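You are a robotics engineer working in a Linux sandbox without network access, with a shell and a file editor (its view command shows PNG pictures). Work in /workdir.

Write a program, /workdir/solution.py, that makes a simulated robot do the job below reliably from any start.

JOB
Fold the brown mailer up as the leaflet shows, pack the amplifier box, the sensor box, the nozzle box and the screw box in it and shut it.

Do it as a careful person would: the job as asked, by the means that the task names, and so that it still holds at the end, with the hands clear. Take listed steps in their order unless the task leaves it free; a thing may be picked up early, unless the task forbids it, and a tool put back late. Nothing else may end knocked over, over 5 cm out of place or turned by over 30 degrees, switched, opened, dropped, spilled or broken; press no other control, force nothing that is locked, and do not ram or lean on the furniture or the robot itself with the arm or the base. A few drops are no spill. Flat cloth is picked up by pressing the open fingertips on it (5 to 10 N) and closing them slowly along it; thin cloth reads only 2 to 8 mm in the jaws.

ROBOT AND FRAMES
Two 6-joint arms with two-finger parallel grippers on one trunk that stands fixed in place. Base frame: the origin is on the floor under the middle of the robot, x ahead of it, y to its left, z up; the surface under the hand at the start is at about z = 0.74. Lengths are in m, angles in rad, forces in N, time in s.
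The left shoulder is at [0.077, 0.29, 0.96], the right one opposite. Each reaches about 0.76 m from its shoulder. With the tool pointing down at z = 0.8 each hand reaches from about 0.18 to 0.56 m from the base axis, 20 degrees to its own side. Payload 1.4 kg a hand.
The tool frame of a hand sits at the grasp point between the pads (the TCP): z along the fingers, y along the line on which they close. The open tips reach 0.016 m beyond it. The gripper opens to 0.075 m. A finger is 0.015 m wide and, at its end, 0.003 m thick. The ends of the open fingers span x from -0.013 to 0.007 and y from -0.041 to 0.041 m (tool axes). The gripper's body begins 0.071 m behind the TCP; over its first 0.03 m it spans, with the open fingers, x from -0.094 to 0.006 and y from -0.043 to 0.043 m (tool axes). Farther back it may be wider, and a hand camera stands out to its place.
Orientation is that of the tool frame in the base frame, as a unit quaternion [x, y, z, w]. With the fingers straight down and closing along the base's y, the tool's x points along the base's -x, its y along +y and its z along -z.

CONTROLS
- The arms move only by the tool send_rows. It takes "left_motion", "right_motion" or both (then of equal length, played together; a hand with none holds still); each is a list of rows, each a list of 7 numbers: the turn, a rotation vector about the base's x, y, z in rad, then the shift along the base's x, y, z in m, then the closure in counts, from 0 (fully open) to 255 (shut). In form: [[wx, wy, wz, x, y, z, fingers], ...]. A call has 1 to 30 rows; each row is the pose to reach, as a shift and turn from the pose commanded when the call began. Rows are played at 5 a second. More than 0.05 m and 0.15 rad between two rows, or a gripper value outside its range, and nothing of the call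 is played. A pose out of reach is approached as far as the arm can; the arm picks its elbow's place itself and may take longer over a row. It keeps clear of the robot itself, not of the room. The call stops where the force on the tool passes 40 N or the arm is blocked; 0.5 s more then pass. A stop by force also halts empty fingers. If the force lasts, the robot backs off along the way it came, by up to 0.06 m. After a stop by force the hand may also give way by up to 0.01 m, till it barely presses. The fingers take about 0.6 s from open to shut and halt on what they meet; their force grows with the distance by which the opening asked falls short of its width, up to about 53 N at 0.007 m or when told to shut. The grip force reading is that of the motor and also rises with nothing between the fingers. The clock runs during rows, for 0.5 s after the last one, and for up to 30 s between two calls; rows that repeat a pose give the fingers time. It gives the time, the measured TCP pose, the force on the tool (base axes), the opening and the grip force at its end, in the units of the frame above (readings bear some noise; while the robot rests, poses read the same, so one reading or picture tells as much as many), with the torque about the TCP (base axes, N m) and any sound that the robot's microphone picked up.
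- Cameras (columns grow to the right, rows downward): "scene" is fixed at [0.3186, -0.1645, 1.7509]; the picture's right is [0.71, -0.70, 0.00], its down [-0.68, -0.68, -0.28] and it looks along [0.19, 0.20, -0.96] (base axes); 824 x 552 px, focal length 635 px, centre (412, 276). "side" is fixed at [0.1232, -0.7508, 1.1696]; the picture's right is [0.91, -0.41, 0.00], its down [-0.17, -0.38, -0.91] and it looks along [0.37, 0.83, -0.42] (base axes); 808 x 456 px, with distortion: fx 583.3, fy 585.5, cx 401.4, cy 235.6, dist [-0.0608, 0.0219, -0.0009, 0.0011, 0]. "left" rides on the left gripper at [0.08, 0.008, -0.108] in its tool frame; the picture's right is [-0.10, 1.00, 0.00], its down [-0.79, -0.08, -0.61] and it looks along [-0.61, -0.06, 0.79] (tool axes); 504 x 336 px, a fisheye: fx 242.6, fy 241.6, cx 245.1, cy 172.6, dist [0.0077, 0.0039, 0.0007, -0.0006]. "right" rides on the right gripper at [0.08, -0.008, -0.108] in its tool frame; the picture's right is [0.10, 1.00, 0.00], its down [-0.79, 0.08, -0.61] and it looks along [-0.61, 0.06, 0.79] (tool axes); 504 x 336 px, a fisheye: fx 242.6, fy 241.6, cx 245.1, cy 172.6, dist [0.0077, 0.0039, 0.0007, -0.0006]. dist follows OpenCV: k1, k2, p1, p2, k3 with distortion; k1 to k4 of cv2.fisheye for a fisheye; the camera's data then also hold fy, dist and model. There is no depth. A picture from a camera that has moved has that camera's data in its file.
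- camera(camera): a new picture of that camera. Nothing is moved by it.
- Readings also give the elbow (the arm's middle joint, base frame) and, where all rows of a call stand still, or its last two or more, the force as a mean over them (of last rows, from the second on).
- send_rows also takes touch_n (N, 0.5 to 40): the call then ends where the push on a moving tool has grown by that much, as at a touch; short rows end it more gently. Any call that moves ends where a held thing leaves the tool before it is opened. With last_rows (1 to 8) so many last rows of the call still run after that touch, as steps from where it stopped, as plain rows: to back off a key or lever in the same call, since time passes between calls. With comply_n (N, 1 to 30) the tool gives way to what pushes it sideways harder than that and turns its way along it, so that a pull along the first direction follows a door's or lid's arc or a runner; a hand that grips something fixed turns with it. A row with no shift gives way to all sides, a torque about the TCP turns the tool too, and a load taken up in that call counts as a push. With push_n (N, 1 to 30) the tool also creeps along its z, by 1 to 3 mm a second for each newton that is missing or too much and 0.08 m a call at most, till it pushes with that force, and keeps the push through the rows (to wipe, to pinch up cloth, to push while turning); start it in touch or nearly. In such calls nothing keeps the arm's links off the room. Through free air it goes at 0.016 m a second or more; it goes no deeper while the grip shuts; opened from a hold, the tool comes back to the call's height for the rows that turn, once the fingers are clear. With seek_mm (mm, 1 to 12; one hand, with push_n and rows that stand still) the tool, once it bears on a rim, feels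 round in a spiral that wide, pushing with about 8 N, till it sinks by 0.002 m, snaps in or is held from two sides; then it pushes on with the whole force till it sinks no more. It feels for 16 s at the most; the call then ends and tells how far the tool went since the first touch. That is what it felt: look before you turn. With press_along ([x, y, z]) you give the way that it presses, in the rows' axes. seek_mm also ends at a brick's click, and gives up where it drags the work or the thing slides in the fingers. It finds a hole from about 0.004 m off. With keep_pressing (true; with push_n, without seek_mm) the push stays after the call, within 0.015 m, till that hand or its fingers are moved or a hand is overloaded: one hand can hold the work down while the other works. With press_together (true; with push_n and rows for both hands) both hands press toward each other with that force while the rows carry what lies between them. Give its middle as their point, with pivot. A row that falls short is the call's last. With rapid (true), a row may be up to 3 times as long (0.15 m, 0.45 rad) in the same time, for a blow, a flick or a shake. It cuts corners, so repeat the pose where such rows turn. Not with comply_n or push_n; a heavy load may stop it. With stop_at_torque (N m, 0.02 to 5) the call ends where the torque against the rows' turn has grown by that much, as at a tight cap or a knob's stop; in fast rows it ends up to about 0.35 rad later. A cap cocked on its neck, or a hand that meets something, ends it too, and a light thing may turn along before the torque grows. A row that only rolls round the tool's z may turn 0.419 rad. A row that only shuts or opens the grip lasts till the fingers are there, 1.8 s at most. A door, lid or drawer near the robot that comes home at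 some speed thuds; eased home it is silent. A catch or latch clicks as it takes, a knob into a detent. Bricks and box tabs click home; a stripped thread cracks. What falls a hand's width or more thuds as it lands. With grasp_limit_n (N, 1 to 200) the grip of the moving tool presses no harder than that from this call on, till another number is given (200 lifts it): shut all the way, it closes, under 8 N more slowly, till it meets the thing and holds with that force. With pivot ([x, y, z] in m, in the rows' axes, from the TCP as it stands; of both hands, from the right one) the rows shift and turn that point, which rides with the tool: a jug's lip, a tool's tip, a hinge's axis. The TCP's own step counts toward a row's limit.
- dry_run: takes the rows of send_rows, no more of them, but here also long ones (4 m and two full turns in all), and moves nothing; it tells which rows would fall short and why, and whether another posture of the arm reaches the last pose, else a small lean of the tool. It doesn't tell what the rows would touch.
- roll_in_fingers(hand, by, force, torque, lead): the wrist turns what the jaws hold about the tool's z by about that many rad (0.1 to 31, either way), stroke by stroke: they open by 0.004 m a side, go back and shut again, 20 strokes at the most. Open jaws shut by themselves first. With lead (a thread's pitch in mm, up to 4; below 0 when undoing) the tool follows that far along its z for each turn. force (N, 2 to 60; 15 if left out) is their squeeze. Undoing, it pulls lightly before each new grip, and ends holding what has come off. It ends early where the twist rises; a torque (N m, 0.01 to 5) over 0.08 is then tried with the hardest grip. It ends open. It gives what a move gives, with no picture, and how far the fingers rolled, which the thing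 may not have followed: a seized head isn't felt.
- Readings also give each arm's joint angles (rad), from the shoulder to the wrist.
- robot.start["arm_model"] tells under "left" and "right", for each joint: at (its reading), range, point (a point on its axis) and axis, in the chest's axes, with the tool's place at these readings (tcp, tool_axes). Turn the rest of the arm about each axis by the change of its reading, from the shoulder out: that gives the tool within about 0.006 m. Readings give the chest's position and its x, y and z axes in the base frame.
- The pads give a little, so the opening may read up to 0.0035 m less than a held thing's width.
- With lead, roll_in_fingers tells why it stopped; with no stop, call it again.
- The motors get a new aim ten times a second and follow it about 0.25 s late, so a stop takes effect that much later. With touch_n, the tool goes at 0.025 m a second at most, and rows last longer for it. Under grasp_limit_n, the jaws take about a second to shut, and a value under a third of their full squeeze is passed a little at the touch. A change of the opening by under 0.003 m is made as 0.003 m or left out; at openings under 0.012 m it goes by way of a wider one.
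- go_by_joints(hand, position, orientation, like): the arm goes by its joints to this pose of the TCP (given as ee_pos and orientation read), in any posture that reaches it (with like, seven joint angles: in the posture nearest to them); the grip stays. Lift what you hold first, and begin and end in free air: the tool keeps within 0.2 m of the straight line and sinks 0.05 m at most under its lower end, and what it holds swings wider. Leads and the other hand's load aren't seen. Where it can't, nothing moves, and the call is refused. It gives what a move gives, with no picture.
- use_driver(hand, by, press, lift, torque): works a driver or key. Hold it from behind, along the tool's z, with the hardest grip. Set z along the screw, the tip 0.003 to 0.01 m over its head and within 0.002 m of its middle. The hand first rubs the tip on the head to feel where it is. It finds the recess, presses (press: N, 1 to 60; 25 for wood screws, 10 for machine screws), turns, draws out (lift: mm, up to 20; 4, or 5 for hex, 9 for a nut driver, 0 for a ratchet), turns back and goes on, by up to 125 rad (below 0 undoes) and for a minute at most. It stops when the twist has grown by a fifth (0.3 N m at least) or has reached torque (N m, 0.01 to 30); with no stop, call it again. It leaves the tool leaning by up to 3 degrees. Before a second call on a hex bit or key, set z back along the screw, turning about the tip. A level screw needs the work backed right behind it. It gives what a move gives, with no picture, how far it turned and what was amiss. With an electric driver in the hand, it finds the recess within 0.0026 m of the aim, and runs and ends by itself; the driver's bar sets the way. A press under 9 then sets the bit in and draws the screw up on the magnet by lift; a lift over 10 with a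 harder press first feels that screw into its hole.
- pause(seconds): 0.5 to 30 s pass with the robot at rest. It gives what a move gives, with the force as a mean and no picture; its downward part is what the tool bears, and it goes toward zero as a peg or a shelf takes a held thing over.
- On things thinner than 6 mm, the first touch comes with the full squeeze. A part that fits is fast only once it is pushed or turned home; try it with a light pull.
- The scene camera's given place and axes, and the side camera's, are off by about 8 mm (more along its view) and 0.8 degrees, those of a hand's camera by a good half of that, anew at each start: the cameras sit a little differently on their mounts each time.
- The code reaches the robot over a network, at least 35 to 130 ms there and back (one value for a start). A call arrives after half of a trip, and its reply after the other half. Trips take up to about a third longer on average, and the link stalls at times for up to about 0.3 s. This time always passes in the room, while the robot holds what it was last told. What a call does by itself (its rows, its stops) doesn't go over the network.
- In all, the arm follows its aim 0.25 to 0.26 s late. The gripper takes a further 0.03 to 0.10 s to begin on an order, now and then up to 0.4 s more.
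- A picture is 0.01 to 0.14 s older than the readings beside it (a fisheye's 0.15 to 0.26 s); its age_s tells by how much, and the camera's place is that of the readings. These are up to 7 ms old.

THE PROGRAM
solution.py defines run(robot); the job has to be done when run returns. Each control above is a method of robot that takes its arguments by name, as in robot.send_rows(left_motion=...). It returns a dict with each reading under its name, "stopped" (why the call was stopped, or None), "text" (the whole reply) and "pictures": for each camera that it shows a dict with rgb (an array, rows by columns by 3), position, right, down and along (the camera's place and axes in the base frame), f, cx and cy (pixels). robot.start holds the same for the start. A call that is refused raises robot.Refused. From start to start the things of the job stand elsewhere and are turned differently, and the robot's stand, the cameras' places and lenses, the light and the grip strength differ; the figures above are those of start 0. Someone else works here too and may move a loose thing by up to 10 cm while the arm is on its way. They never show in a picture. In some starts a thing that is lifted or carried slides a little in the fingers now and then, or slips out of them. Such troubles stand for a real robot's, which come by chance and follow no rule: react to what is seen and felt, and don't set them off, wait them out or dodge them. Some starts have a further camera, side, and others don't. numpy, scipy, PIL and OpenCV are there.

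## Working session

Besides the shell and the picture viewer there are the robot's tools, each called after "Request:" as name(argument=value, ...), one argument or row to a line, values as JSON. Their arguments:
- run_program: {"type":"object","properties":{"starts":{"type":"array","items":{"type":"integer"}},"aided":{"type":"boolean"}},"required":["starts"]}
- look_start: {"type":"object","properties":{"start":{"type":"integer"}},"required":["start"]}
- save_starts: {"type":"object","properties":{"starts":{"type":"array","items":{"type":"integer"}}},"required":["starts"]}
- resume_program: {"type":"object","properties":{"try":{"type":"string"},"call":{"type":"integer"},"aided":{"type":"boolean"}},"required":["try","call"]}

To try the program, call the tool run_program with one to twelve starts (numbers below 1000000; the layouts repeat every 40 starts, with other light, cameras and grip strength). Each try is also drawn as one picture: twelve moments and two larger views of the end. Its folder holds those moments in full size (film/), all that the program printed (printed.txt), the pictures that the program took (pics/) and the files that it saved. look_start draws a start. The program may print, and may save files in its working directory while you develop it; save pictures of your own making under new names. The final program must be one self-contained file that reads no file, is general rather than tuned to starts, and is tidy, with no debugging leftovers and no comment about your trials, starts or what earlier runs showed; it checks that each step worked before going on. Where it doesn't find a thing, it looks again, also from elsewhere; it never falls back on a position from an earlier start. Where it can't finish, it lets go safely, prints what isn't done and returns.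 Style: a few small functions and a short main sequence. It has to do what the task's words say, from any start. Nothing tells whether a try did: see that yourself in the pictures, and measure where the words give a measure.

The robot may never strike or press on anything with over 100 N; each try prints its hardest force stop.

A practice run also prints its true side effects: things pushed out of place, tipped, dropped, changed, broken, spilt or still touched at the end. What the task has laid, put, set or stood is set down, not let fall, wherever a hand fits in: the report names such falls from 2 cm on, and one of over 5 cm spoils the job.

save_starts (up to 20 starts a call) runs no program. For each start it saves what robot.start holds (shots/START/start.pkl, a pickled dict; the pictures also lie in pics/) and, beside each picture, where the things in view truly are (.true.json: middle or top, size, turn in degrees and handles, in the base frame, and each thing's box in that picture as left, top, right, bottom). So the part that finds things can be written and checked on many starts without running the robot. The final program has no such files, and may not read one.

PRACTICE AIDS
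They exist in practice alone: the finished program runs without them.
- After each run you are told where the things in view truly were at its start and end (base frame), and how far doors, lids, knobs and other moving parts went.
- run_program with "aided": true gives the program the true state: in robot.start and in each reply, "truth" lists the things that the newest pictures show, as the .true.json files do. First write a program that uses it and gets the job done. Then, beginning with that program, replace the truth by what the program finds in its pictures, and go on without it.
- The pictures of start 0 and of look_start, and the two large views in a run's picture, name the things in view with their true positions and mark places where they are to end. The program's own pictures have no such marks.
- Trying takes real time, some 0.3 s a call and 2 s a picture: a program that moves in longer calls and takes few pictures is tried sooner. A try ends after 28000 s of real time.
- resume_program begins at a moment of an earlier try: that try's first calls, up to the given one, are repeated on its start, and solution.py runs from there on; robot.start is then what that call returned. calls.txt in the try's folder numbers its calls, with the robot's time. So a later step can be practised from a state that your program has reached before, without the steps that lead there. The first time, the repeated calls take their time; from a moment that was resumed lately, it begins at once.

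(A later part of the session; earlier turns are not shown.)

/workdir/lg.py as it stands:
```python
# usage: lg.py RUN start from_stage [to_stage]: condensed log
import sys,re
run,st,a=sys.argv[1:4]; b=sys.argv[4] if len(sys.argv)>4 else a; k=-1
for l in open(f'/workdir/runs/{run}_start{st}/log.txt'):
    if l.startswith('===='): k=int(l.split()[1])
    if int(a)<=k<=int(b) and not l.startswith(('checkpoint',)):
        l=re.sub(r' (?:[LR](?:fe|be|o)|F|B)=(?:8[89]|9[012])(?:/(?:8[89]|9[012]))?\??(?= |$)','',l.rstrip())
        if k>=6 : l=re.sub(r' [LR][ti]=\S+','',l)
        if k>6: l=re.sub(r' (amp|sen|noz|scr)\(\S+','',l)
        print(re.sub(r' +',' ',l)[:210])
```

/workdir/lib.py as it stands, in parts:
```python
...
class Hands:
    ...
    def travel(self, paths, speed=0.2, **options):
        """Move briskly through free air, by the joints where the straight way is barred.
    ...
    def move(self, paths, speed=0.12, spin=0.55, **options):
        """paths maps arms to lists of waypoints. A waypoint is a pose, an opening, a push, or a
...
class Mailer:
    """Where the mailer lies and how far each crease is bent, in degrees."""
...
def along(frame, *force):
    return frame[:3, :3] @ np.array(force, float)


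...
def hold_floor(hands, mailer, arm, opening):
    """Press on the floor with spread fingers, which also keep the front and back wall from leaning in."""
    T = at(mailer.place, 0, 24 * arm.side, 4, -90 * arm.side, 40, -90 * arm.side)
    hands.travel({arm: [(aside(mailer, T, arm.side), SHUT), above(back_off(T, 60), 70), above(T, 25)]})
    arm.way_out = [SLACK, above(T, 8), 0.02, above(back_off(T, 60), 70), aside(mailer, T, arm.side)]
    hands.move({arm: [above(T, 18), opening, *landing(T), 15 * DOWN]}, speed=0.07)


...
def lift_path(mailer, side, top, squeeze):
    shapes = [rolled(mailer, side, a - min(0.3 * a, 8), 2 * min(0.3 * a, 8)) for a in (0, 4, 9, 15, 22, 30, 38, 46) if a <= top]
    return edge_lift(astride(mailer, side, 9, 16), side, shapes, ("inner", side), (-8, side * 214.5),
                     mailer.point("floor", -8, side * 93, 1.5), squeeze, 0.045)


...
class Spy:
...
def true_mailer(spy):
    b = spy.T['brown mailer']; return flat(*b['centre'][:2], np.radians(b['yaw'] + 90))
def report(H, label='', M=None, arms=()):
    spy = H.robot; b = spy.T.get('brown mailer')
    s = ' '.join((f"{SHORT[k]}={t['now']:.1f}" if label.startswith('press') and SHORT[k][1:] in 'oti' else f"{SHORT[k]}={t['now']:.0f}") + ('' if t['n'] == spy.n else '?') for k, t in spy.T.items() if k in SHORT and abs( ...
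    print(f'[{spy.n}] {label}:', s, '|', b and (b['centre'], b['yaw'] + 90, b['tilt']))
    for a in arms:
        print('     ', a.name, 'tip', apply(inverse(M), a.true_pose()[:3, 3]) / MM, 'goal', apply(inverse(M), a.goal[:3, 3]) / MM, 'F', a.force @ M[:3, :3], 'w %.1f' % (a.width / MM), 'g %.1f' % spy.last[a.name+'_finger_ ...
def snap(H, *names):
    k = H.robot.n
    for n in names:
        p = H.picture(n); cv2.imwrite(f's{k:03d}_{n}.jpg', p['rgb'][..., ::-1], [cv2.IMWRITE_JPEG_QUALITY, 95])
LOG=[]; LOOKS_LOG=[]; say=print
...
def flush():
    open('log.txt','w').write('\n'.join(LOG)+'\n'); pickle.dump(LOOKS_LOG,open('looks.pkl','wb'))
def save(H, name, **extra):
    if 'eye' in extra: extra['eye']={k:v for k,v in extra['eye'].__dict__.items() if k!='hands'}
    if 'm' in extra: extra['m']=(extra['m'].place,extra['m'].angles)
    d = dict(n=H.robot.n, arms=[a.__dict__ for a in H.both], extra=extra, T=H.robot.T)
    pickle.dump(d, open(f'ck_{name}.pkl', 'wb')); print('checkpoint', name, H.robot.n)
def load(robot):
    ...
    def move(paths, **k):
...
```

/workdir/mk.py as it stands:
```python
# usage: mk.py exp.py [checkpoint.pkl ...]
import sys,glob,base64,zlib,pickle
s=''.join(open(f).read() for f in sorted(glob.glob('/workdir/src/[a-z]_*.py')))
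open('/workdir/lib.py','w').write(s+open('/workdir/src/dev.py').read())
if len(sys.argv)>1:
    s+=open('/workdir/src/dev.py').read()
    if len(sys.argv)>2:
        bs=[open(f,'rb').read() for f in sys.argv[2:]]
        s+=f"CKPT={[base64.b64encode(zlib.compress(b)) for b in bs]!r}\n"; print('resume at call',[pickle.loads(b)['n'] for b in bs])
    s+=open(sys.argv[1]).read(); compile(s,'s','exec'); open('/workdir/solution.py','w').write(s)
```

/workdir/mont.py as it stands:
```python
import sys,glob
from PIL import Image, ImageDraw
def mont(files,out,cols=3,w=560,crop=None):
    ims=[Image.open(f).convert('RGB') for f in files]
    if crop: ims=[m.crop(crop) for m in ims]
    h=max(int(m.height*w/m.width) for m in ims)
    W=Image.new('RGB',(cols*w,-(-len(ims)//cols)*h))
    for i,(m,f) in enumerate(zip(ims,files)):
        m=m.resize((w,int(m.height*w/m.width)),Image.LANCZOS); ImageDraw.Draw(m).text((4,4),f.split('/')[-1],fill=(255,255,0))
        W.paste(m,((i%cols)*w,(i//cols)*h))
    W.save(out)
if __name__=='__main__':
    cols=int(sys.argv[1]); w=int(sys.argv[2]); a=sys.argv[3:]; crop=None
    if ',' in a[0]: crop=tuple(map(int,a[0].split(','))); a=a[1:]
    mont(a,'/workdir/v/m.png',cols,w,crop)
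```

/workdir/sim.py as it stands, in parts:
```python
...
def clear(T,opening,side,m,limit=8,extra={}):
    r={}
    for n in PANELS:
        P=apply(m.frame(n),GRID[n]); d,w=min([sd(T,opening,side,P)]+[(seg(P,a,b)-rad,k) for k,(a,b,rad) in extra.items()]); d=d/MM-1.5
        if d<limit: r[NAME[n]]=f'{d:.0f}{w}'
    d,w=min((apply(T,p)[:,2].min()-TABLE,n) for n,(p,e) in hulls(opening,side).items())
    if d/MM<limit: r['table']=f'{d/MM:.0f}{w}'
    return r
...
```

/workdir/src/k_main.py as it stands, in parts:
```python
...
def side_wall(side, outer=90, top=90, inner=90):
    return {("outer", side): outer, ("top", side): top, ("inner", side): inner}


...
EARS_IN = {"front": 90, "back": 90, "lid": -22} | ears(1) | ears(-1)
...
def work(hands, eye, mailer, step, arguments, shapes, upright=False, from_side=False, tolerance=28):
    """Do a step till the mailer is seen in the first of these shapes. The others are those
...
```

```bash
cd /workdir; cat src/dev.py; cat src/i_pack.py
```

```text
# ---- dev only
import pickle, base64, zlib
np.set_printoptions(precision=1, suppress=True, linewidth=200)
class Spy:
    def __init__(s, robot, n=0):
        s.r, s.n, s.start, s.Refused, s.T, s.log, s.last = robot, n, robot.start, robot.Refused, {}, [], robot.start
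        s.time = 0; s.note(robot.start); s.cams=set(robot.start.get('pictures') or ['side'])|{'scene','left','right'}
    def note(s, r):
        for t in r.get('truth', []): s.T[t['name'].replace('brown mailer ', '')] = dict(t, n=s.n)
    def __getattr__(s, k):
        def f(**a):
            s.n += 1
            r = getattr(s.r, k)(**a); s.note(r)
            if 'left_force' in r: s.last = r
            s.time = r.get('time_s', s.time)
            if r.get('stopped'): print('  STOP', s.n, k, r['stopped'][:75])
            odd = [l for l in r['text'].split('\n') if k != 'camera' and not l.startswith(('left_', 'right_', 'chest', 'time_s', 'left joints', 'right joints', 'stops so far', 'stopped in'))]
            if odd: print('  TXT', s.n, odd)
            return r
        return f
SHORT = {'front wall':'F','back wall':'B','lid':'lid','tuck flap':'flap'}
for _s in ('left','right'):
    for _a,_b in (('front ear','fe'),('back ear','be'),('outer wall','o'),('wall top','t'),('inner wall','i'),('lid wing','w')): SHORT[_s+' '+_a]=_s[0].upper()+_b
def true_mailer(spy):
    b = spy.T['brown mailer']; return flat(*b['centre'][:2], np.radians(b['yaw'] + 90))
def report(H, label='', M=None, arms=()):
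    spy = H.robot; b = spy.T.get('brown mailer')
    s = ' '.join((f"{SHORT[k]}={t['now']:.1f}" if label.startswith('press') and SHORT[k][1:] in 'oti' else f"{SHORT[k]}={t['now']:.0f}") + ('' if t['n'] == spy.n else '?') for k, t in spy.T.items() if k in SHORT and abs(t['now']) > .6)
    print(f'[{spy.n}] {label}:', s, '|', b and (b['centre'], b['yaw'] + 90, b['tilt']))
    for a in arms:
        print('     ', a.name, 'tip', apply(inverse(M), a.true_pose()[:3, 3]) / MM, 'goal', apply(inverse(M), a.goal[:3, 3]) / MM, 'F', a.force @ M[:3, :3], 'w %.1f' % (a.width / MM), 'g %.1f' % spy.last[a.name+'_finger_force'], 'rot %.1f' % np.degrees(gap(a.goal, a.true_pose())[1]))
def snap(H, *names):
    k = H.robot.n
    for n in names:
        p = H.picture(n); cv2.imwrite(f's{k:03d}_{n}.jpg', p['rgb'][..., ::-1], [cv2.IMWRITE_JPEG_QUALITY, 95])
LOG=[]; LOOKS_LOG=[]; say=print
def print(*a):
    LOG.append(' '.join(map(str,a)))
def flush():
    open('log.txt','w').write('\n'.join(LOG)+'\n'); pickle.dump(LOOKS_LOG,open('looks.pkl','wb'))
def save(H, name, **extra):
    if 'eye' in extra: extra['eye']={k:v for k,v in extra['eye'].__dict__.items() if k!='hands'}
    if 'm' in extra: extra['m']=(extra['m'].place,extra['m'].angles)
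    d = dict(n=H.robot.n, arms=[a.__dict__ for a in H.both], extra=extra, T=H.robot.T)
    pickle.dump(d, open(f'ck_{name}.pkl', 'wb')); print('checkpoint', name, H.robot.n)
def load(robot):
    d = min((pickle.loads(zlib.decompress(base64.b64decode(c))) for c in CKPT), key=lambda d: sum(
        np.linalg.norm((a['reading']@inverse(TO_TIP))[:3,3]-robot.start[a['name']+'_ee_pos']) for a in d['arms']))
    H = Hands.__new__(Hands); H.robot = Spy(robot, d['n']); H.clicks = 0; H.robot.T = d['T']
    H.both = tuple(Arm.__new__(Arm) for _ in range(2)); H.left, H.right = H.both
    for a, x in zip(H.both, d['arms']): a.push = SLACK; a.lapsed = False; a.lost = True; a.bearing = FINGERTIPS; a.way_out = []; a.__dict__.update(x); a.limits[ELBOW,0]=LEAST_BEND; a.base=a.base if a.base.ndim==2 else pose(p=a.base)
    X=d['extra']
    if 'eye' in X: e=Eye.__new__(Eye); e.__dict__.update(X['eye']); e.hands=H; X['eye']=e; X['m']=Mailer(*X['m'])
    return H, X
def trace(H, M, cuts, cams=(), minlen=4):
    """Split the next long moves at these waypoint numbers and report."""
    def move(paths, **k):
        n = max(map(len, paths.values()))
        if n < minlen: return Hands.move(H, paths, **k)
        cs = [0] + [c for c in cuts if c < n] + [n]
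        for a, b in zip(cs, cs[1:]):
            r = Hands.move(H, {arm: p[a:b] or [arm.goal] for arm, p in paths.items()}, **k)
            if cams: snap(H, *cams)
            report(H, 'wp%d' % b, M, list(paths))
            if r: return r
    H.move = move
def untrace(H): H.__dict__.pop('move', None)
KEYS = {'F':'front','B':'back','lid':'lid','flap':'flap'}
for _s,_g in (('L',1),('R',-1)):
    for _a,_b in (('fe','front ear'),('be','back ear'),('o','outer'),('t','top'),('i','inner'),('w','wing')): KEYS[_s+_a]=(_b,_g)
def truth(H, *cams):
    snap(H, *(cams or ('scene','side'))); spy=H.robot
    return Mailer(true_mailer(spy), {KEYS[SHORT[k]]: t['now'] for k, t in spy.T.items() if k in SHORT})
def dbg(H,label,cams=('side',)):
    if 'brown mailer' not in H.robot.T: return print(label,[(a.name,(a.true_pose()[:3,3]-a.goal[:3,3])/MM,round(a.width/MM,1),round(H.robot.last[a.name+'_finger_force'])) for a in H.both if a.push.any()])
    snap(H,*[c if c in H.robot.cams else 'scene' for c in cams]); report(H,label,true_mailer(H.robot),[a for a in H.both if np.linalg.norm(a.push)>0])
def res(H,a,label):
    print('   ',H.robot.n,a.name,label,'miss',(a.true_pose()[:3,3]-a.goal[:3,3])/MM,'dq',np.round(np.degrees(a.goal_joints-a.offset-a.joints),2).tolist(),'lead',np.round(np.degrees(a.lead),1).tolist(),'w %.1f g %.1f'%(a.width/MM,H.robot.last[a.name+'_finger_force']))
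NAMES={v:k for k,v in KEYS.items()}
def dbg_look(eye,view,card,place,shapes,share,m,arm):
    H=eye.hands; spy=H.robot
    LOOKS_LOG.append(dict(n=spy.n,place=place,shapes=shapes,joints=[a.joints for a in H.both],got=(m.place,m.angles),T=dict(spy.T),t=spy.time,cam=view.T,arm=arm and arm.name))
    if arm or share<0.9:
        im=view.rgb[...,::-1].copy(); c,_=cv2.findContours(cover(view,m.solids()),cv2.RETR_LIST,cv2.CHAIN_APPROX_NONE); cv2.drawContours(im,c,-1,(0,255,0),1)
        cv2.imwrite(f'l{spy.n:03d}.jpg',np.hstack([im,np.dstack([np.uint8(127+127*card)]*3)]))
    out=f'[{spy.n}] SEE{"-"+arm.name if arm else ""} q{share:.2f} {m.place[:2,3]/MM} {np.degrees(yaw_of(m.place)):.1f}'
    if 'brown mailer' in spy.T:
        t=true_mailer(spy); out+=f' err {(m.place[:2,3]-t[:2,3])/MM} {np.degrees(wrap(yaw_of(m.place)-yaw_of(t))):.1f}'
    ta={KEYS[SHORT[k]]: t for k, t in spy.T.items() if k in SHORT}
    for k,a in m.angles.items():
        t=ta.get(k)
        if k!='floor' and (abs(a)>8 or (t and abs(t['now'])>8)): out+=f" {NAMES[k]}={a:.0f}"+(f"/{t['now']:.0f}"+'?'*(t['n']<spy.n-4*bool(arm)) if t else '')
    print(out+box_report(H))

def dbg_shots(H,seen,shots,blank,fit):
    spy=H.robot; t=true_mailer(spy) if 'brown mailer' in spy.T else None
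    pickle.dump(dict(seen={a.name:v for a,v in seen.items()},arms=[a.__dict__ for a in H.both],blank=blank,fit=fit,true=t),open('cal.pkl','wb'))
    for a in H.both:
        e=np.array([(fit@c@inverse(a.lens))[:3,3]-a.forward(q+a.offset)[:3,3] for q,c in seen[a]])/MM
        print('cal',a.name,len(seen[a]),'/',len(shots[a]),'rms',np.sqrt((e**2).mean(0)),'max %.1f'%np.abs(e).max(),np.degrees(a.offset))
def box_report(H):
    spy=H.robot; out=''
    if 'brown mailer' not in spy.T: return out
    M=true_mailer(spy)
    for k,t in spy.T.items():
        if k.endswith(' box'):
            p=apply(inverse(M),t['centre'])/MM
            if abs(p[0])<70 and abs(p[1])<100: out+=f" {k[:3]}({p[0]:.0f},{p[1]:.0f},{p[2]:.0f},{np.degrees(wrap(np.radians(t['yaw'])-yaw_of(M),np.pi)):.0f},t{t['tilt']})"
    return out


# ---------------------------------------------------------------- the small boxes

# For each box: how it is turned in the hand, the hand's lean, and its way in as u, v and height in mm.
# On its way the sensor box pushes the amplifier box aside.
SLOTS = {"amplifier": (0, 28, [(0, 34, 18), (2, 34, 0)]),
         "sensor": (90, 36, [(10, -23, 18), (10, -23, 6), (12, -12, 6), (12, -1, 6), (27, -2, 4), (27, -2, 0)]),
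         "nozzle": (0, 28, [(2, -57, 20), (2, -57, 9), (2, -47, 7), (2, -47, 0)]),
         "screw": (90, 19, [(-14, 0, 24), (-19, 0, 0)])}
GRIP_HEIGHT = 3


def by_joints(arm, T, start=None):
    """Waypoints for a long way through free air, on which no joint winds up against its stop."""
    first, last = arm.solve(arm.goal if start is None else start)[0], arm.solve(T, arm.home)[0]
    ends = [arm.forward(q) for q in (first, last)]
    shares = np.linspace(0, 1, 2 + int(np.abs(last - first).max() / 0.3))[1:-1]
    return [pose(arm.forward(first + t * (last - first))[:3, :3], between(*ends, t)[:3, 3]) for t in shares] + [T]


def reaches(arm, T, margin):
    near = np.linalg.norm(apply(T, [-0.044, 0, -0.18]) - arm.points[1]) < 0.57 - 0.15 * margin
    return near and all(reach_margin(arm, above(T, height)) > margin for height in (0, 80))


def hold(turned_by, lean):
    """A hand's pose in a box's frame."""
    return at(turned(np.eye(4), turned_by), 0, 0, GRIP_HEIGHT, 0, lean, 0)


def span(name, turned_by):
    return MM * SIZES[name][turned_by % 180 == 0]


def packing_holds(name):
    turned_by, lean, _ = SLOTS[name]
    return [(turned_by + flip, lean) for flip in (0, 180)]


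def any_holds(name):
    turns = [SLOTS[name][0] + by for by in (0, 180, 90, 270) if span(name, SLOTS[name][0] + by) < 0.06]
    return [(turned_by, lean) for lean in (28, 10, 45, 56) for turned_by in turns]


def grips(hands, box, holds, skews=(0,), margins=(0.15,)):
    """The arms that reach a box with one of these holds, the nearer one first. A box that is
    taken askew turns straight between the fingers."""
    arms = sorted(hands.both, key=lambda arm: -arm.side * box[1, 3])
    for skew, margin, arm, held in product(skews, margins, arms, holds):
        if reaches(arm, turned(box, skew) @ hold(*held), margin):
            yield arm, held, turned(box, skew) @ hold(*held)


def holds(arm, width):
    return arm.opening == SHUT and abs(arm.width - width) < 0.005


def take_box(hands, eye, arm, name, box, grip, width):
    """Pick a box up, if it is still there when the hand arrives."""
    hands.travel({arm: [(arm.goal, min(OPEN, width + 0.03))] + by_joints(arm, above(grip, 80)) + [above(grip, 45)]})
    score, seen = find_box(eye.view(arm), eye.table, name, box[:2, 3] - 0.02, box[:2, 3] + 0.02)
    print('   hand sees', name, '%.2f' % score, (seen[:2, 3] - box[:2, 3]) / MM)
    check(score > 0.45 and gap(seen, box)[0] < 0.014, "the box has been moved")
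    grip = shifted(grip, 0.35 * (seen - box)[:3, 3])
    hands.move({arm: [above(grip, 30), above(grip, 20), above(grip, 10), above(grip, 4), grip]})
    hands.move({arm: [SHUT, grip, grip, grip]}, grasp_limit_n=22)
    check(holds(arm, width), "the fingers have missed the box")
    hands.move({arm: [above(grip, 80)]}, carrying=True)


def put_box(hands, arm, width, way, via):
    """Carry a box to the beginning of a way down, follow that and let go."""
    for T in (*via, above(way[0], 62)):
        hands.travel({arm: by_joints(arm, T)}, carrying=True)
        check(holds(arm, width), "the box has slipped out")
    hands.move({arm: [above(way[0], 25)]}, speed=0.1, carrying=True)
    hands.move({arm: [*way, 1.5 * DOWN]}, speed=0.045, carrying=True)
    arm.opening = arm.width - 0.002
    hands.move({arm: [width + 0.005, (way[-1], SLACK), above(way[-1], 14), above(way[-1], 85)]}, grasp_limit_n=200)


def straight_down(T):
    return [above(T, 18), T]


def move_box(hands, eye, arm, name, box, grip, width, way, via=()):
    """Take a box and put it down elsewhere. If the way is barred, it goes back to where it was."""
    try:
        take_box(hands, eye, arm, name, box, grip, width)
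        put_box(hands, arm, width, way, via)
    finally:
        if holds(arm, width):
            put_box(hands, arm, width, straight_down(grip), [at_least(arm.goal, 0.09), *via])
    for T in via:
        hands.travel({arm: [T]})


def outline(place, corners):
    return apply(place, np.c_[corners, np.zeros(len(corners))])[:, :2]


def rectangle(place, first, last, half):
    return outline(place, MM * np.array([(first, half), (last, half), (last, -half), (first, -half)]))


def busy_zones(blank, sideways, upright):
    """The parts of the table over which the mailer or the hands pass while it is folded."""
    zones = [outline(pose(between(blank, sideways, t)[:3, :3], between(blank, sideways, min(1, t + ahead))[:3, 3]), OUTLINE)
             for t in np.linspace(0, 1, 10) for ahead in (0, 0.3)]
    zones += [rectangle(between(sideways, upright, t), -90, 90, 220) for t in np.linspace(0, 1, 5)]
    zones += [rectangle(sideways, -200, 340, 55), rectangle(shifted(sideways, [0.055, 0, 0]), -255, 0, 75)]
    return zones + [rectangle(upright, -70, 70, 320), rectangle(upright, 0, 300, 150)]


def room(zones, point):
    return -max(within(zone, point) for zone in zones)


def radius(name):
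    return MM * np.hypot(*SIZES[name]) / 2


def parking_places(eye, zones, name, boxes):
    """Spots on the table that are clear of the zones and of the other boxes, the best first."""
    low, high = eye.table
    middle = flat(high[0], (low[1] + high[1]) / 2, 0)
    zones = zones + [rectangle(middle, -20, 300, 200)]
    spots = []
    for spot in product(np.arange(low[0] + 0.06, high[0] + 0.1, 0.02), np.arange(low[1] + 0.055, high[1] - 0.05, 0.02)):
        free = min([room(zones, np.array(spot))] + [np.linalg.norm(box[:2, 3] - spot) - radius(other) - 0.01
                                                   for other, box in boxes.items() if other != name]) - radius(name)
        if free > -0.02:
            spots.append((0.05 * np.linalg.norm(boxes[name][:2, 3] - spot) - min(free, 0.02), spot))
    return [spot for _, spot in sorted(spots)]


def set_aside(hands, eye, name, box, spots):
    """Move a box to the first of these spots that the hand reaches and from where it can be packed."""
    options = list(islice(grips(hands, box, any_holds(name), (0, 15, -15, 30, -30), (0.12, 0.05)), 4))
    for spot, (arm, held, grip), yaw in product(spots, options, (0, 40, -40)):
        goal = flat(*spot, np.radians(yaw - held[0]))
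        if (arm.side * spot[1] > -0.15 and reaches(arm, goal @ hold(*held), 0.12)
                and any(grips(hands, goal, packing_holds(name), margins=(0.2,)))):
            print('park', name, arm.name, np.array(spot) / MM)
            return attempt(hands, move_box, eye, arm, name, box, grip, span(name, held[0]), straight_down(goal @ hold(*held)))
    raise Failed(f"there is no place for the {name} box")


def in_the_way(hands, zones, boxes):
    return [name for name, box in boxes.items() if room(zones, box[:2, 3]) < radius(name)
            or not any(grips(hands, box, packing_holds(name)))]


def stow(hands, eye, mailer, name, box):
    """Put a box in its place in the mailer, or first to where the hand can take it as it has to."""
    for arm, held, grip in grips(hands, box, packing_holds(name), (0, 15, -15), (0.15, 0.06)):
        way = [at(mailer.place, u, v, CARD / MM + GRIP_HEIGHT + height, 0, held[1], 0) for u, v, height in SLOTS[name][2]]
        via = pose(way[0][:3, :3], apply(mailer.place, [-0.015, 0.23 * arm.side, 0.1]))
        return attempt(hands, move_box, eye, arm, name, box, grip, span(name, held[0]), way, [via])
    boxes = eye.boxes(list(SLOTS)[list(SLOTS).index(name):]) | {name: box}
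    set_aside(hands, eye, name, box, parking_places(eye, [rectangle(mailer.place, -100, 300, 170)], name, boxes))
    return False
```

```bash
cd /workdir; python3 lg.py 109 7 4 5 | grep -v keep | grep -E "SEE|lifted|TROUBLE|STOP|====" | cut -c1-260; grep -n "cal " runs/109_start7/log.txt; python3 mont.py 2 700 runs/109_start7/s254_right.jpg runs/109_start7/s278_left.jpg runs/109_start7/s282_left.jpg runs/109_start7/s311_scene.jpg
```

```text
==== 4 turn_ears_in t 406 real 1053
[210] SEE q0.98 [409.8 1.3] 0.5 err [0.8 1.3] -0.5 F=97/97? B=98/95? lid=-26/-22? Lfe=-45/-44? Rfe=-46/-44? Lbe=-44/-45? Rbe=-44/-45?
[225] SEE q0.98 [409.8 1.3] 1.3 err [-0.2 2.3] -0.7 F=83/81? B=82/81? lid=-23/-22? Rfe=-42/-44? Rbe=-45/-42?
[240] SEE q0.99 [409.8 0.8] 1.8 err [-0.2 1.8] -0.2 F=81/80? B=82/81? lid=-23/-23? Rbe=90/87?
==== 5 roll_sides t 596 real 1292
[255] lifted: flap=-2? lid=-23 Rbe=87? Rt=6 Ro=14 Ri=18 | ([0.41, -0.004, 0.741], 2.0, 0)
[270] SEE q0.98 [411.9 -3.1] 2.5 err [0.9 1.9] 0.5 B=94/91? lid=-26/-23? Rt=90/91? Ri=90/88?
[279] lifted: flap=-2? lid=-23? Lt=-1 Li=-1 Lo=1 Rt=91 Ri=88 | ([0.411, -0.004, 0.741], 2.0, 0)
 STOP 287 send_rows stopped in row 4 (left hand): the held thing left the tool; the commanded p
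TROUBLE <function roll_side at 0x7f93422f1bc0> Failed('the tabs have not clicked in')
[320] SEE q0.98 [411.7 1.4] 5.3 err [2.7 2.4] 1.3 F=86/91? lid=-22/-23? Lfe=90/59? Lbe=90/85? Rt=90/91? Li=12/0 Ri=90/88?
[329] lifted: flap=-2? lid=-23? Lt=10 Li=2 Lbe=85? Lfe=59? Rt=91 Ri=88 | ([0.409, 0.0, 0.741], 4.0, 0)
TROUBLE <function roll_side at 0x7f93422f1bc0> Failed('the tabs have not clicked in')
[367] SEE q0.97 [413.4 5.5] 2.3 err [2.4 2.5] 0.3 lid=-25/-23? Lfe=90/107? Lbe=90/106? Lo=25/-0? Lt=45/154? Rt=90/90? Li=20/17? Ri=90/89?
[376] lifted: flap=-2? lid=-23? Lt=93 Li=10 Lo=3 Lbe=106? Lfe=107? Rt=90 Ri=89 | ([0.411, 0.004, 0.741], 2.0, 0)
TROUBLE <function roll_side at 0x7f93422f1bc0> Failed('the tabs have not clicked in')
[414] SEE q0.98 [411.9 10. ] 2.0 err [-0.1 2. ] 1.0 lid=-21/-23? Lfe=90/98? Lbe=90/98? Lo=25/0? Lt=45/120? Rt=90/90? Li=20/63? Ri=90/90?
[423] lifted: flap=-2? lid=-23? Lt=120 Li=61 Lbe=98? Lfe=98? Rt=90 Ri=90 | ([0.412, 0.01, 0.741], 1.0, 0)
TROUBLE <function roll_side at 0x7f93422f1bc0> Failed('the tabs have not clicked in')
[461] SEE q0.97 [413.7 14.5] 2.0 err [1.7 2.5] 1.0 B=94/91? lid=-26/-23? Lfe=90/98? Lbe=90/98? Lo=26/0? Lt=45/119? Rt=90/90? Li=20/64? Ri=90/90?
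1:cal left 12 / 12 rms [0.9 0.9 1.4] max 2.9 [-0.1  0.8  0.2  0.7  0.1 -0.5]
2:cal right 12 / 12 rms [2.  1.3 1.8] max 4.9 [-0.1  0.2  0.8 -1.5  0.3  1.6]
```

View /workdir/v/m.png

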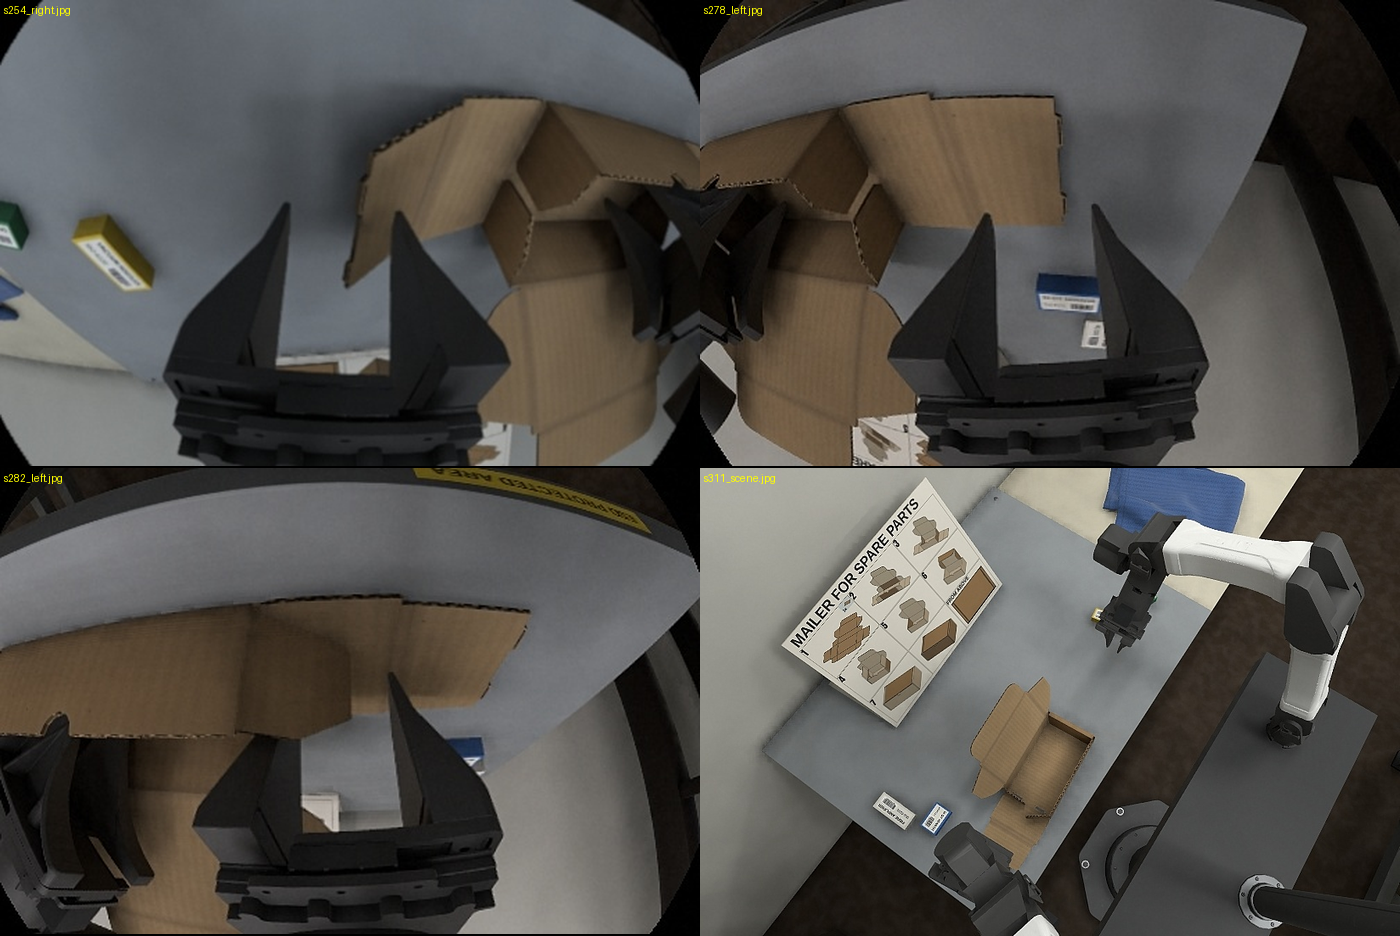

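```bash
cd /workdir; sed -n 270,284p runs/109_start7/calls.txt | cut -c1-300; cat e1.py
```

```text
270 683.4 s camera
271 695.2 s send_rows
272 698.8 s send_rows
273 699.8 s send_rows
274 703.4 s send_rows
275 709.9 s send_rows
276 710.7 s send_rows
277 717.4 s send_rows
278 718.4 s send_rows
279 718.4 s camera
280 720.5 s send_rows
281 725.8 s send_rows
282 728.0 s send_rows
283 728.1 s camera
284 730.1 s send_rows
import traceback,time
def run(robot):
    H,X=load(robot); eye,m=X['eye'],X['m']
    try: roll_sides(H,eye,m)
    except Exception: say(traceback.format_exc())
    flush()
    for i,l in enumerate(LOG):
        if re.match(r'\[\d+\] press',l):
            t=[x for x in LOG[i+1:i+3] if 'tip' in x and abs(float(re.search(r'goal \[ *\S+ +(\S+)',x)[1]))>60]
            S='L' if t and 'left' in t[0] else 'R'
            say(l.split(':')[0],*re.findall(S+r'[oti]=\S+',l),re.sub(r' +',' ',re.sub(r'goal.*?\]|rot.*','',t[0])) if t else '')
        elif 'click' in l or 'STOP' in l or 'TROUBLE' in l: say(l[:60])
```

```bash
cd /workdir; for r in 101 102 109; do for d in runs/${r}_start*; do echo -n "$d: "; grep "lifted:" $d/log.txt | sed -E 's/\|.*//' | grep -oE "[LR][oti]=-?[0-9]+\??" | tr '\n' ' ' | cut -c1-150; echo; done; done
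```

```text
runs/101_start1: Ro=11 Rt=7 Ri=17 Lt=17 Lo=9 Li=5 Ro=90 Rt=91 Ri=89 

runs/101_start10: Ri=15 Rt=5 Ro=12 Lo=11 Lt=16 Li=4 Ri=88 Rt=91 Ro=90 

runs/101_start11: Ro=12 Rt=12 Ri=5 Li=8 Lt=12 Lo=10 Ro=90 Rt=90 Ri=89 

runs/101_start13: Lt=1? Lt=1? Ro=10 Rt=6 Ri=20 Ro=90 Rt=87 Ri=92 Lo=11 Lt=18 Li=5 

runs/101_start14: Ro=6 Rt=17 Ri=5 Lo=12 Lt=16 Li=6 Ro=90 Rt=90 Ri=90 

runs/101_start15: 
runs/101_start16: Ro=6 Ri=5 Rt=15 Lo=12 Lt=15 Li=4 Ro=90 Ri=93 Rt=87 

runs/101_start2: Ri=9 Rt=10 Ro=11 Ri=98 Rt=81 Ro=90 Lo=13 Lt=16 Li=7 

runs/101_start3: Ri=7 Rt=11 Ro=12 Ri=97 Rt=82 Ro=90 Li=5 Lt=11 Lo=13 

runs/101_start4: Rt=4 Ri=20 Ro=11 Lo=5 Lt=15 Li=6 Rt=87 Ri=92 Ro=90 

runs/101_start5: Ri=14 Rt=6 Ro=11 Lt=17 Lo=12 Li=6 Ri=89 Rt=90 Ro=90 

runs/101_start8: Ri=5 Rt=17 Ro=9 Lt=16 Li=6 Lo=12 Ri=90 Rt=89 Ro=90 

runs/102_start10: Ri=5 Rt=14 Ro=6 Lo=12 Lt=16 Li=6 Ri=89 Rt=90 Ro=90 

runs/102_start11: Ro=11 Rt=13 Ri=6 Li=13 Lt=6 Lo=14 Ro=90 Rt=91 Ri=89 

runs/102_start13: Ro=9 Rt=6 Ri=21 Ro=14 Rt=7 Ri=21 Ro=90 Rt=91 Ri=89 Lo=12 Lt=9 Li=14 

runs/102_start15: Rt=5 Ri=20 Ro=12 Lo=11 Lt=16 Li=8 Rt=91 Ri=88 Ro=90 

runs/102_start16: Ro=10 Ri=13 Rt=9 Lo=12 Lt=16 Li=2 Ro=90 Ri=89 Rt=91 

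runs/102_start17: Ri=5 Rt=15 Ro=10 Lo=12 Lt=18 Li=6 Ri=95 Rt=85 Ro=90 

runs/102_start18: Ri=5 Rt=17 Ro=8 Ri=90 Rt=90 Ro=90 Lo=13 Lt=15 Li=7 

runs/102_start19: Ri=15 Rt=7 Ro=10 Ri=88 Rt=91 Ro=90 Lo=12 Lt=6 Li=16 

runs/102_start2: Ri=6 Rt=14 Ro=10 

runs/102_start20: Rt=7 Ro=12 Ri=13 Rt=90 Ro=90 Ri=89 Li=6 Lt=13 Lo=11 

runs/102_start21: Ri=12 Rt=10 Ro=13 Ri=88 Rt=91 Ro=90 Lt=13 Lo=9 Li=5 

runs/102_start3: Ri=14 Rt=6 Ro=12 Ri=91 Rt=88 Ro=90 Li=5 Lt=14 Lo=13 

runs/109_start11: Ro=11 Rt=12 Ri=6 Li=12 Lt=8 Lo=13 Ro=90 Rt=90 Ri=89 

runs/109_start13: Ro=9 Rt=12 Ri=12 Ro=90 Rt=90 Ri=89 Lo=11 Lt=15 Li=9 

runs/109_start15: Rt=7 Ri=19 Ro=10 Lo=12 Lt=8 Li=13 Rt=91 Ri=88 Ro=90 

runs/109_start16: Ri=3 Rt=13 Lo=12 Lt=16 Li=2 Ro=90 Ri=96 Rt=84 

runs/109_start17: Rt=12 Ri=8 Ro=11 Lo=13 Lt=12 Li=8 Rt=85 Ri=94 Ro=90 

runs/109_start18: Ri=3 Rt=18 Ro=9 Ri=89 Rt=90 Ro=90 Lo=11 Lt=14 Li=9 

runs/109_start2: Ri=17 Rt=4 Ro=12 Ri=93 Rt=86 Ro=90 Lo=12 Lt=14 Li=7 

runs/109_start22: Rt=6 Ro=11 Ri=15 Rt=86 Ro=90 Ri=93 Lo=13 Lt=7 Li=17 

runs/109_start23: Ri=16 Rt=7 Ro=12 Li=3 Ri=88 Lt=16 Rt=91 Lo=9 Ro=90 

runs/109_start24: Ri=7 Rt=13 Ro=11 Li=5 Lt=12 Lo=12 Ri=98 Rt=81 Ro=90 

runs/109_start6: Rt=1? Rt=1? Ri=6 Rt=16 Ro=9 Li=17 Lt=8 Ri=90 Rt=90 Ro=90 Lo=13 

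runs/109_start7: Rt=6 Ro=14 Ri=18 Lt=-1 Li=-1 Lo=1 Rt=91 Ro=90 Ri=88 Lt=10 Li=2 Rt=91 Ro=90 Ri=88 Lt=93 Li=10 Lo=3 Rt=90 Ro=90 Ri=89 Lt=120 Li=61 Rt=90 Ro=90 Ri=90 
```

```bash
cd /workdir; cat > e2.py <<'E'
import traceback,time
def run(robot):
    H,X=load(robot); eye,m=X['eye'],X['m']
    try:
        if X['stage']==5:
            arm=H.right
            shapes = [EARS_IN | side_wall(arm.side, *angles) for angles in ((90, 90, 90), (45, 45, 20), (12, 4, 12))]
            m=work(H, eye, m, roll_side, [arm, H.clicks], shapes, upright=True)
            arm=H.left; side=1; holder=H.right; M=Mailer(m.place)
            hold_floor(H, M, holder, 0.04)
            H.move({holder: [along(M.place, 0, 4 * side, -17)]})
            save(H,'L',eye=eye,m=m,stage=5.5)
        arm=H.left; side=1; holder=H.right; M=Mailer(m.place)
        LOG.clear()
        for top, squeeze in ((38, 9.5), (46, 9)):
            p=lift_path(M, side, top, squeeze)
            H.travel({arm:p[:1]})
            last=1
            for c in (7,8,9,10,11,12,13,14,16,len(p)):
                H.move({arm:p[last:c]},speed=0.07); last=c
                snap(H,'left'); report(H,'wp%d'%c,true_mailer(H.robot),[arm])
    except Exception: say(traceback.format_exc())
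    flush(); say('\n'.join(re.sub(r' +',' ',l)[:150] for l in LOG))
E
python3 mk.py e2.py runs/109_start7/ck_5.pkl
```

```text
resume at call [240]
```

Request:
resume_program(
  try="109_start7",
  call=240,
  aided=true,
)

```text
start 7: the program ran to its end; ended at 722 s after 75 calls; force stops 1, the hardest at 40 N; side effects: parcel is still touched; picture: runs/110_start7/film.png
truly, at the start (base frame, m): brown mailer middle [0.446, -0.116, 0.741], turned 36.0 degrees; amplifier box middle [0.421, 0.236, 0.749], turned -22.0 degrees; brown mailer inside top [0.443, -0.113, 0.743], turned 36.0 degrees; sensor box middle [0.529, 0.197, 0.749], turned 61.0 degrees; nozzle box middle [0.491, -0.365, 0.749], turned 10.0 degrees; screw box middle [0.447, -0.46, 0.749], turned 72.0 degrees; brown mailer tuck flap middle [0.303, 0.08, 0.741], turned to -0.0 degrees (shut 90.0, open 0.0); brown mailer lid middle [0.349, 0.017, 0.741], turned to -0.0 degrees (shut 90.0, open 0.0); brown mailer right lid wing middle [0.432, 0.078, 0.741], turned to 0.0 degrees (shut 90.0, open 0.0); brown mailer left lid wing middle [0.265, -0.043, 0.741], turned to 0.0 degrees (shut 90.0, open 0.0); brown mailer back wall middle [0.397, -0.049, 0.741], turned to -0.0 degrees (shut 90.0, open 0.0); brown mailer left wall top middle [0.32, -0.207, 0.741], turned to -0.0 degrees (shut 90.0, open 0.0); brown mailer left inner wall middle [0.294, -0.226, 0.741], turned to -0.0 degrees (shut 90.0, open 0.0); brown mailer left outer wall middle [0.346, -0.188, 0.741], turned to -0.0 degrees (shut 90.0, open 0.0); brown mailer left back ear middle [0.306, -0.117, 0.741], turned to 0.0 degrees (shut 90.0, open 0.0); brown mailer right back ear middle [0.49, 0.016, 0.741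], turned to 0.0 degrees (shut 90.0, open 0.0)
truly, at the end (base frame, m): brown mailer middle [0.411, -0.004, 0.741], turned -88.0 degrees; amplifier box middle [0.62, 0.255, 0.749], turned 0.0 degrees; brown mailer inside top [0.415, -0.004, 0.743], turned -88.0 degrees; sensor box middle [0.54, 0.219, 0.749], turned 91.0 degrees; nozzle box middle [0.491, -0.365, 0.749], turned 10.0 degrees; screw box middle [0.447, -0.46, 0.749], turned 72.0 degrees; brown mailer left inner wall middle [0.404, 0.176, 0.772], turned to 6.0 degrees (shut 90.0, open 0.0); brown mailer right inner wall middle [0.414, -0.09, 0.771], turned to 87.3 degrees (shut 90.0, open 0.0); brown mailer right outer wall middle [0.414, -0.097, 0.771], turned to 89.5 degrees (shut 90.0, open 0.0); brown mailer right back ear middle [0.444, -0.093, 0.769], turned to 89.5 degrees (shut 90.0, open 0.0); brown mailer back wall middle [0.464, -0.002, 0.771], turned to 91.1 degrees (shut 90.0, open 0.0); brown mailer right front ear middle [0.384, -0.095, 0.769], turned to 89.5 degrees (shut 90.0, open 0.0); brown mailer right wall top middle [0.414, -0.094, 0.799], turned to 92.0 degrees (shut 90.0, open 0.0); brown mailer front wall middle [0.357, -0.006, 0.77], turned to 91.1 degrees (shut 90.0, open 0.0); brown mailer left wall top middle [0.405, 0.149, 0.755], turned to 13.2 degrees (shut 90.0, open 0.0); brown mailer left outer wall middle [0.406, 0.118, 0.748], turned to 12.4 degrees (shut 90.0, open 0.0)
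truly, parts that move: brown mailer tuck flap turns from 90 (shut) to 0 (open) degrees: -0 at the start, -15.2 to 2.4 on the way, -2.1 at the end; brown mailer lid turns from 90 (shut) to 0 (open) degrees: -0 at the start, -47.5 to 18 on the way, -22.7 at the end; brown mailer right lid wing turns from 90 (shut) to 0 (open) degrees: 0 at the start, -0.2 to 0.1 on the way, -0.2 at the end; brown mailer left lid wing turns from 90 (shut) to 0 (open) degrees: 0 at the start, 0 to 0 on the way, 0 at the end; brown mailer back wall turns from 90 (shut) to 0 (open) degrees: -0 at the start, -0 to 162.6 on the way, 91.1 at the end; brown mailer left wall top turns from 90 (shut) to 0 (open) degrees: -0 at the start, -0 to 31.9 on the way, 13.2 at the end; brown mailer left inner wall turns from 90 (shut) to 0 (open) degrees: -0 at the start, -0 to 20.3 on the way, 6 at the end; brown mailer left outer wall turns from 90 (shut) to 0 (open) degrees: -0 at the start, -0 to 30.7 on the way, 12.4 at the end
rot 6.8
[294] wp18: flap=-2? lid=-23? B=91 Lt=11 Li=4 Lbe=88? Rbe=90 Lfe=91? Rt=92 Ro=90 Ri=87 F=91 Rfe=90 | ([0.411, -0.004, 0.741], 2.0, 0)
 left tip [-11.4 211.3 41. ] goal [ -8.8 212.7 43.1] F [-0.4 -0.3 3.2] w 45.9 g 0.1 rot 0.6
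[297] wp7: flap=-2? lid=-23? B=91 Lt=8 Li=4 Lbe=88? Rbe=90 Lfe=91? Rt=92 Ro=90 Ri=87 F=91 Rfe=90 | ([0.411, -0.004, 0.741], 2.0, 0)
 left tip [-10.8 201. 2.7] goal [ -8.7 200.1 3.5] F [-2.2 0.9 4.9] w 45.9 g 0.1 rot 0.4
[299] wp8: flap=-2? lid=-23? B=91 Lt=8 Li=4 Lbe=88? Rbe=90 Lfe=91? Rt=92 Ro=90 Ri=87 F=91 Rfe=90 | ([0.411, -0.004, 0.741], 2.0, 0)
 left tip [-11.2 201.3 2.3] goal [ -8.7 200.1 3.5] F [-4.6 0.7 7.3] w 45.9 g 0.1 rot 0.4
[301] wp9: flap=-2? lid=-23? B=91 Lt=9 Li=4 Lbe=88? Rbe=90 Lfe=91? Rt=92 Ro=90 Ri=87 F=91 Rfe=90 | ([0.411, -0.004, 0.741], 2.0, 0)
 left tip [-11.2 189.2 3.3] goal [ -8.6 193.1 3.5] F [-5.9 6.4 5.6] w 46.3 g 2.2 rot 0.9
[303] wp10: flap=-2? lid=-23? B=91 Lt=9 Li=4 Lbe=88? Rbe=90 Lfe=91? Rt=92 Ro=90 Ri=87 F=91 Rfe=90 | ([0.411, -0.004, 0.741], 2.0, 0)
 left tip [-11.2 187.8 3.2] goal [ -8.6 191.1 3.5] F [-7.8 10.5 6.4] w 46.7 g 4.2 rot 1.1
[305] wp11: flap=-2? lid=-23? B=91 Lt=13 Li=6 Lbe=88? Rbe=90 Lfe=91? Rt=92 Ro=90 Ri=87 F=91 Rfe=90 | ([0.411, -0.004, 0.741], 2.0, 0)
 left tip [-10.5 185.9 11.5] goal [ -8.6 190.9 11.8] F [-0.5 7.4 -3. ] w 46.6 g 3.5 rot 1.1
[307] wp12: flap=-2? lid=-23? B=91 Lt=22 Li=12 Lbe=88? Rbe=90 Lfe=91? Rt=92 Ro=90 Ri=87 F=91 Rfe=90 | ([0.411, -0.004, 0.741], 2.0, 0)
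 left tip [-10.3 179.2 25.7] goal [ -8.6 189.8 22. ] F [-1.1 6.7 -1. ] w 46.5 g 2.5 rot 1.6
[309] wp13: flap=-2? lid=-23? B=91 Lt=31 Li=16 Lo=7 Lbe=88? Rbe=90 Lfe=91? Rt=92 Ro=90 Ri=87 F=91 Rfe=90 | ([0.411, -0.004, 0.741], 2.0, 0)
 left tip [-10.8 162.8 39.4] goal [ -8.6 187.2 34.1] F [-2. 3.2 -1. ] w 46.1 g 1.4 rot 4.1
[311] wp14: flap=-2? lid=-23? B=91 Lt=32 Li=16 Lo=14 Lbe=88? Rbe=90 Lfe=91? Rt=92 Ro=90 Ri=87 F=91 Rfe=90 | ([0.411, -0.004, 0.741], 2.0, 0)
 left tip [-10. 151.6 49.9] goal [ -8.6 182.6 47.7] F [-0.7 0.9 -3.7] w 46.1 g 0.9 rot 5.9
[313] wp16: flap=-2? lid=-23? B=91 Lt=29 Li=15 Lo=31 Lbe=88? Rbe=90 Lfe=91? Rt=92 Ro=90 Ri=87 F=91 Rfe=90 | ([0.411, -0.004, 0.741], 2.0, 0)
 left tip [-10.3 135.2 76.6] goal [ -8.5 166.3 76.3] F [ 1.8 1.5 -4.3] w 46.1 g 0.5 rot 6.5
[315] wp19: flap=-2? lid=-23? B=91 Lt=13 Li=6 Lo=12 Lbe=88? Rbe=90 Lfe=91? Rt=92 Ro=90 Ri=87 F=91 Rfe=90 | ([0.411, -0.004, 0.741], 2.0, 0)
 left tip [ -9.8 212.3 41.5] goal [ -8.8 212.7 43.1] F [-0.8 -0.2 2.6] w 45.9 g 0.2 rot 0.7
```

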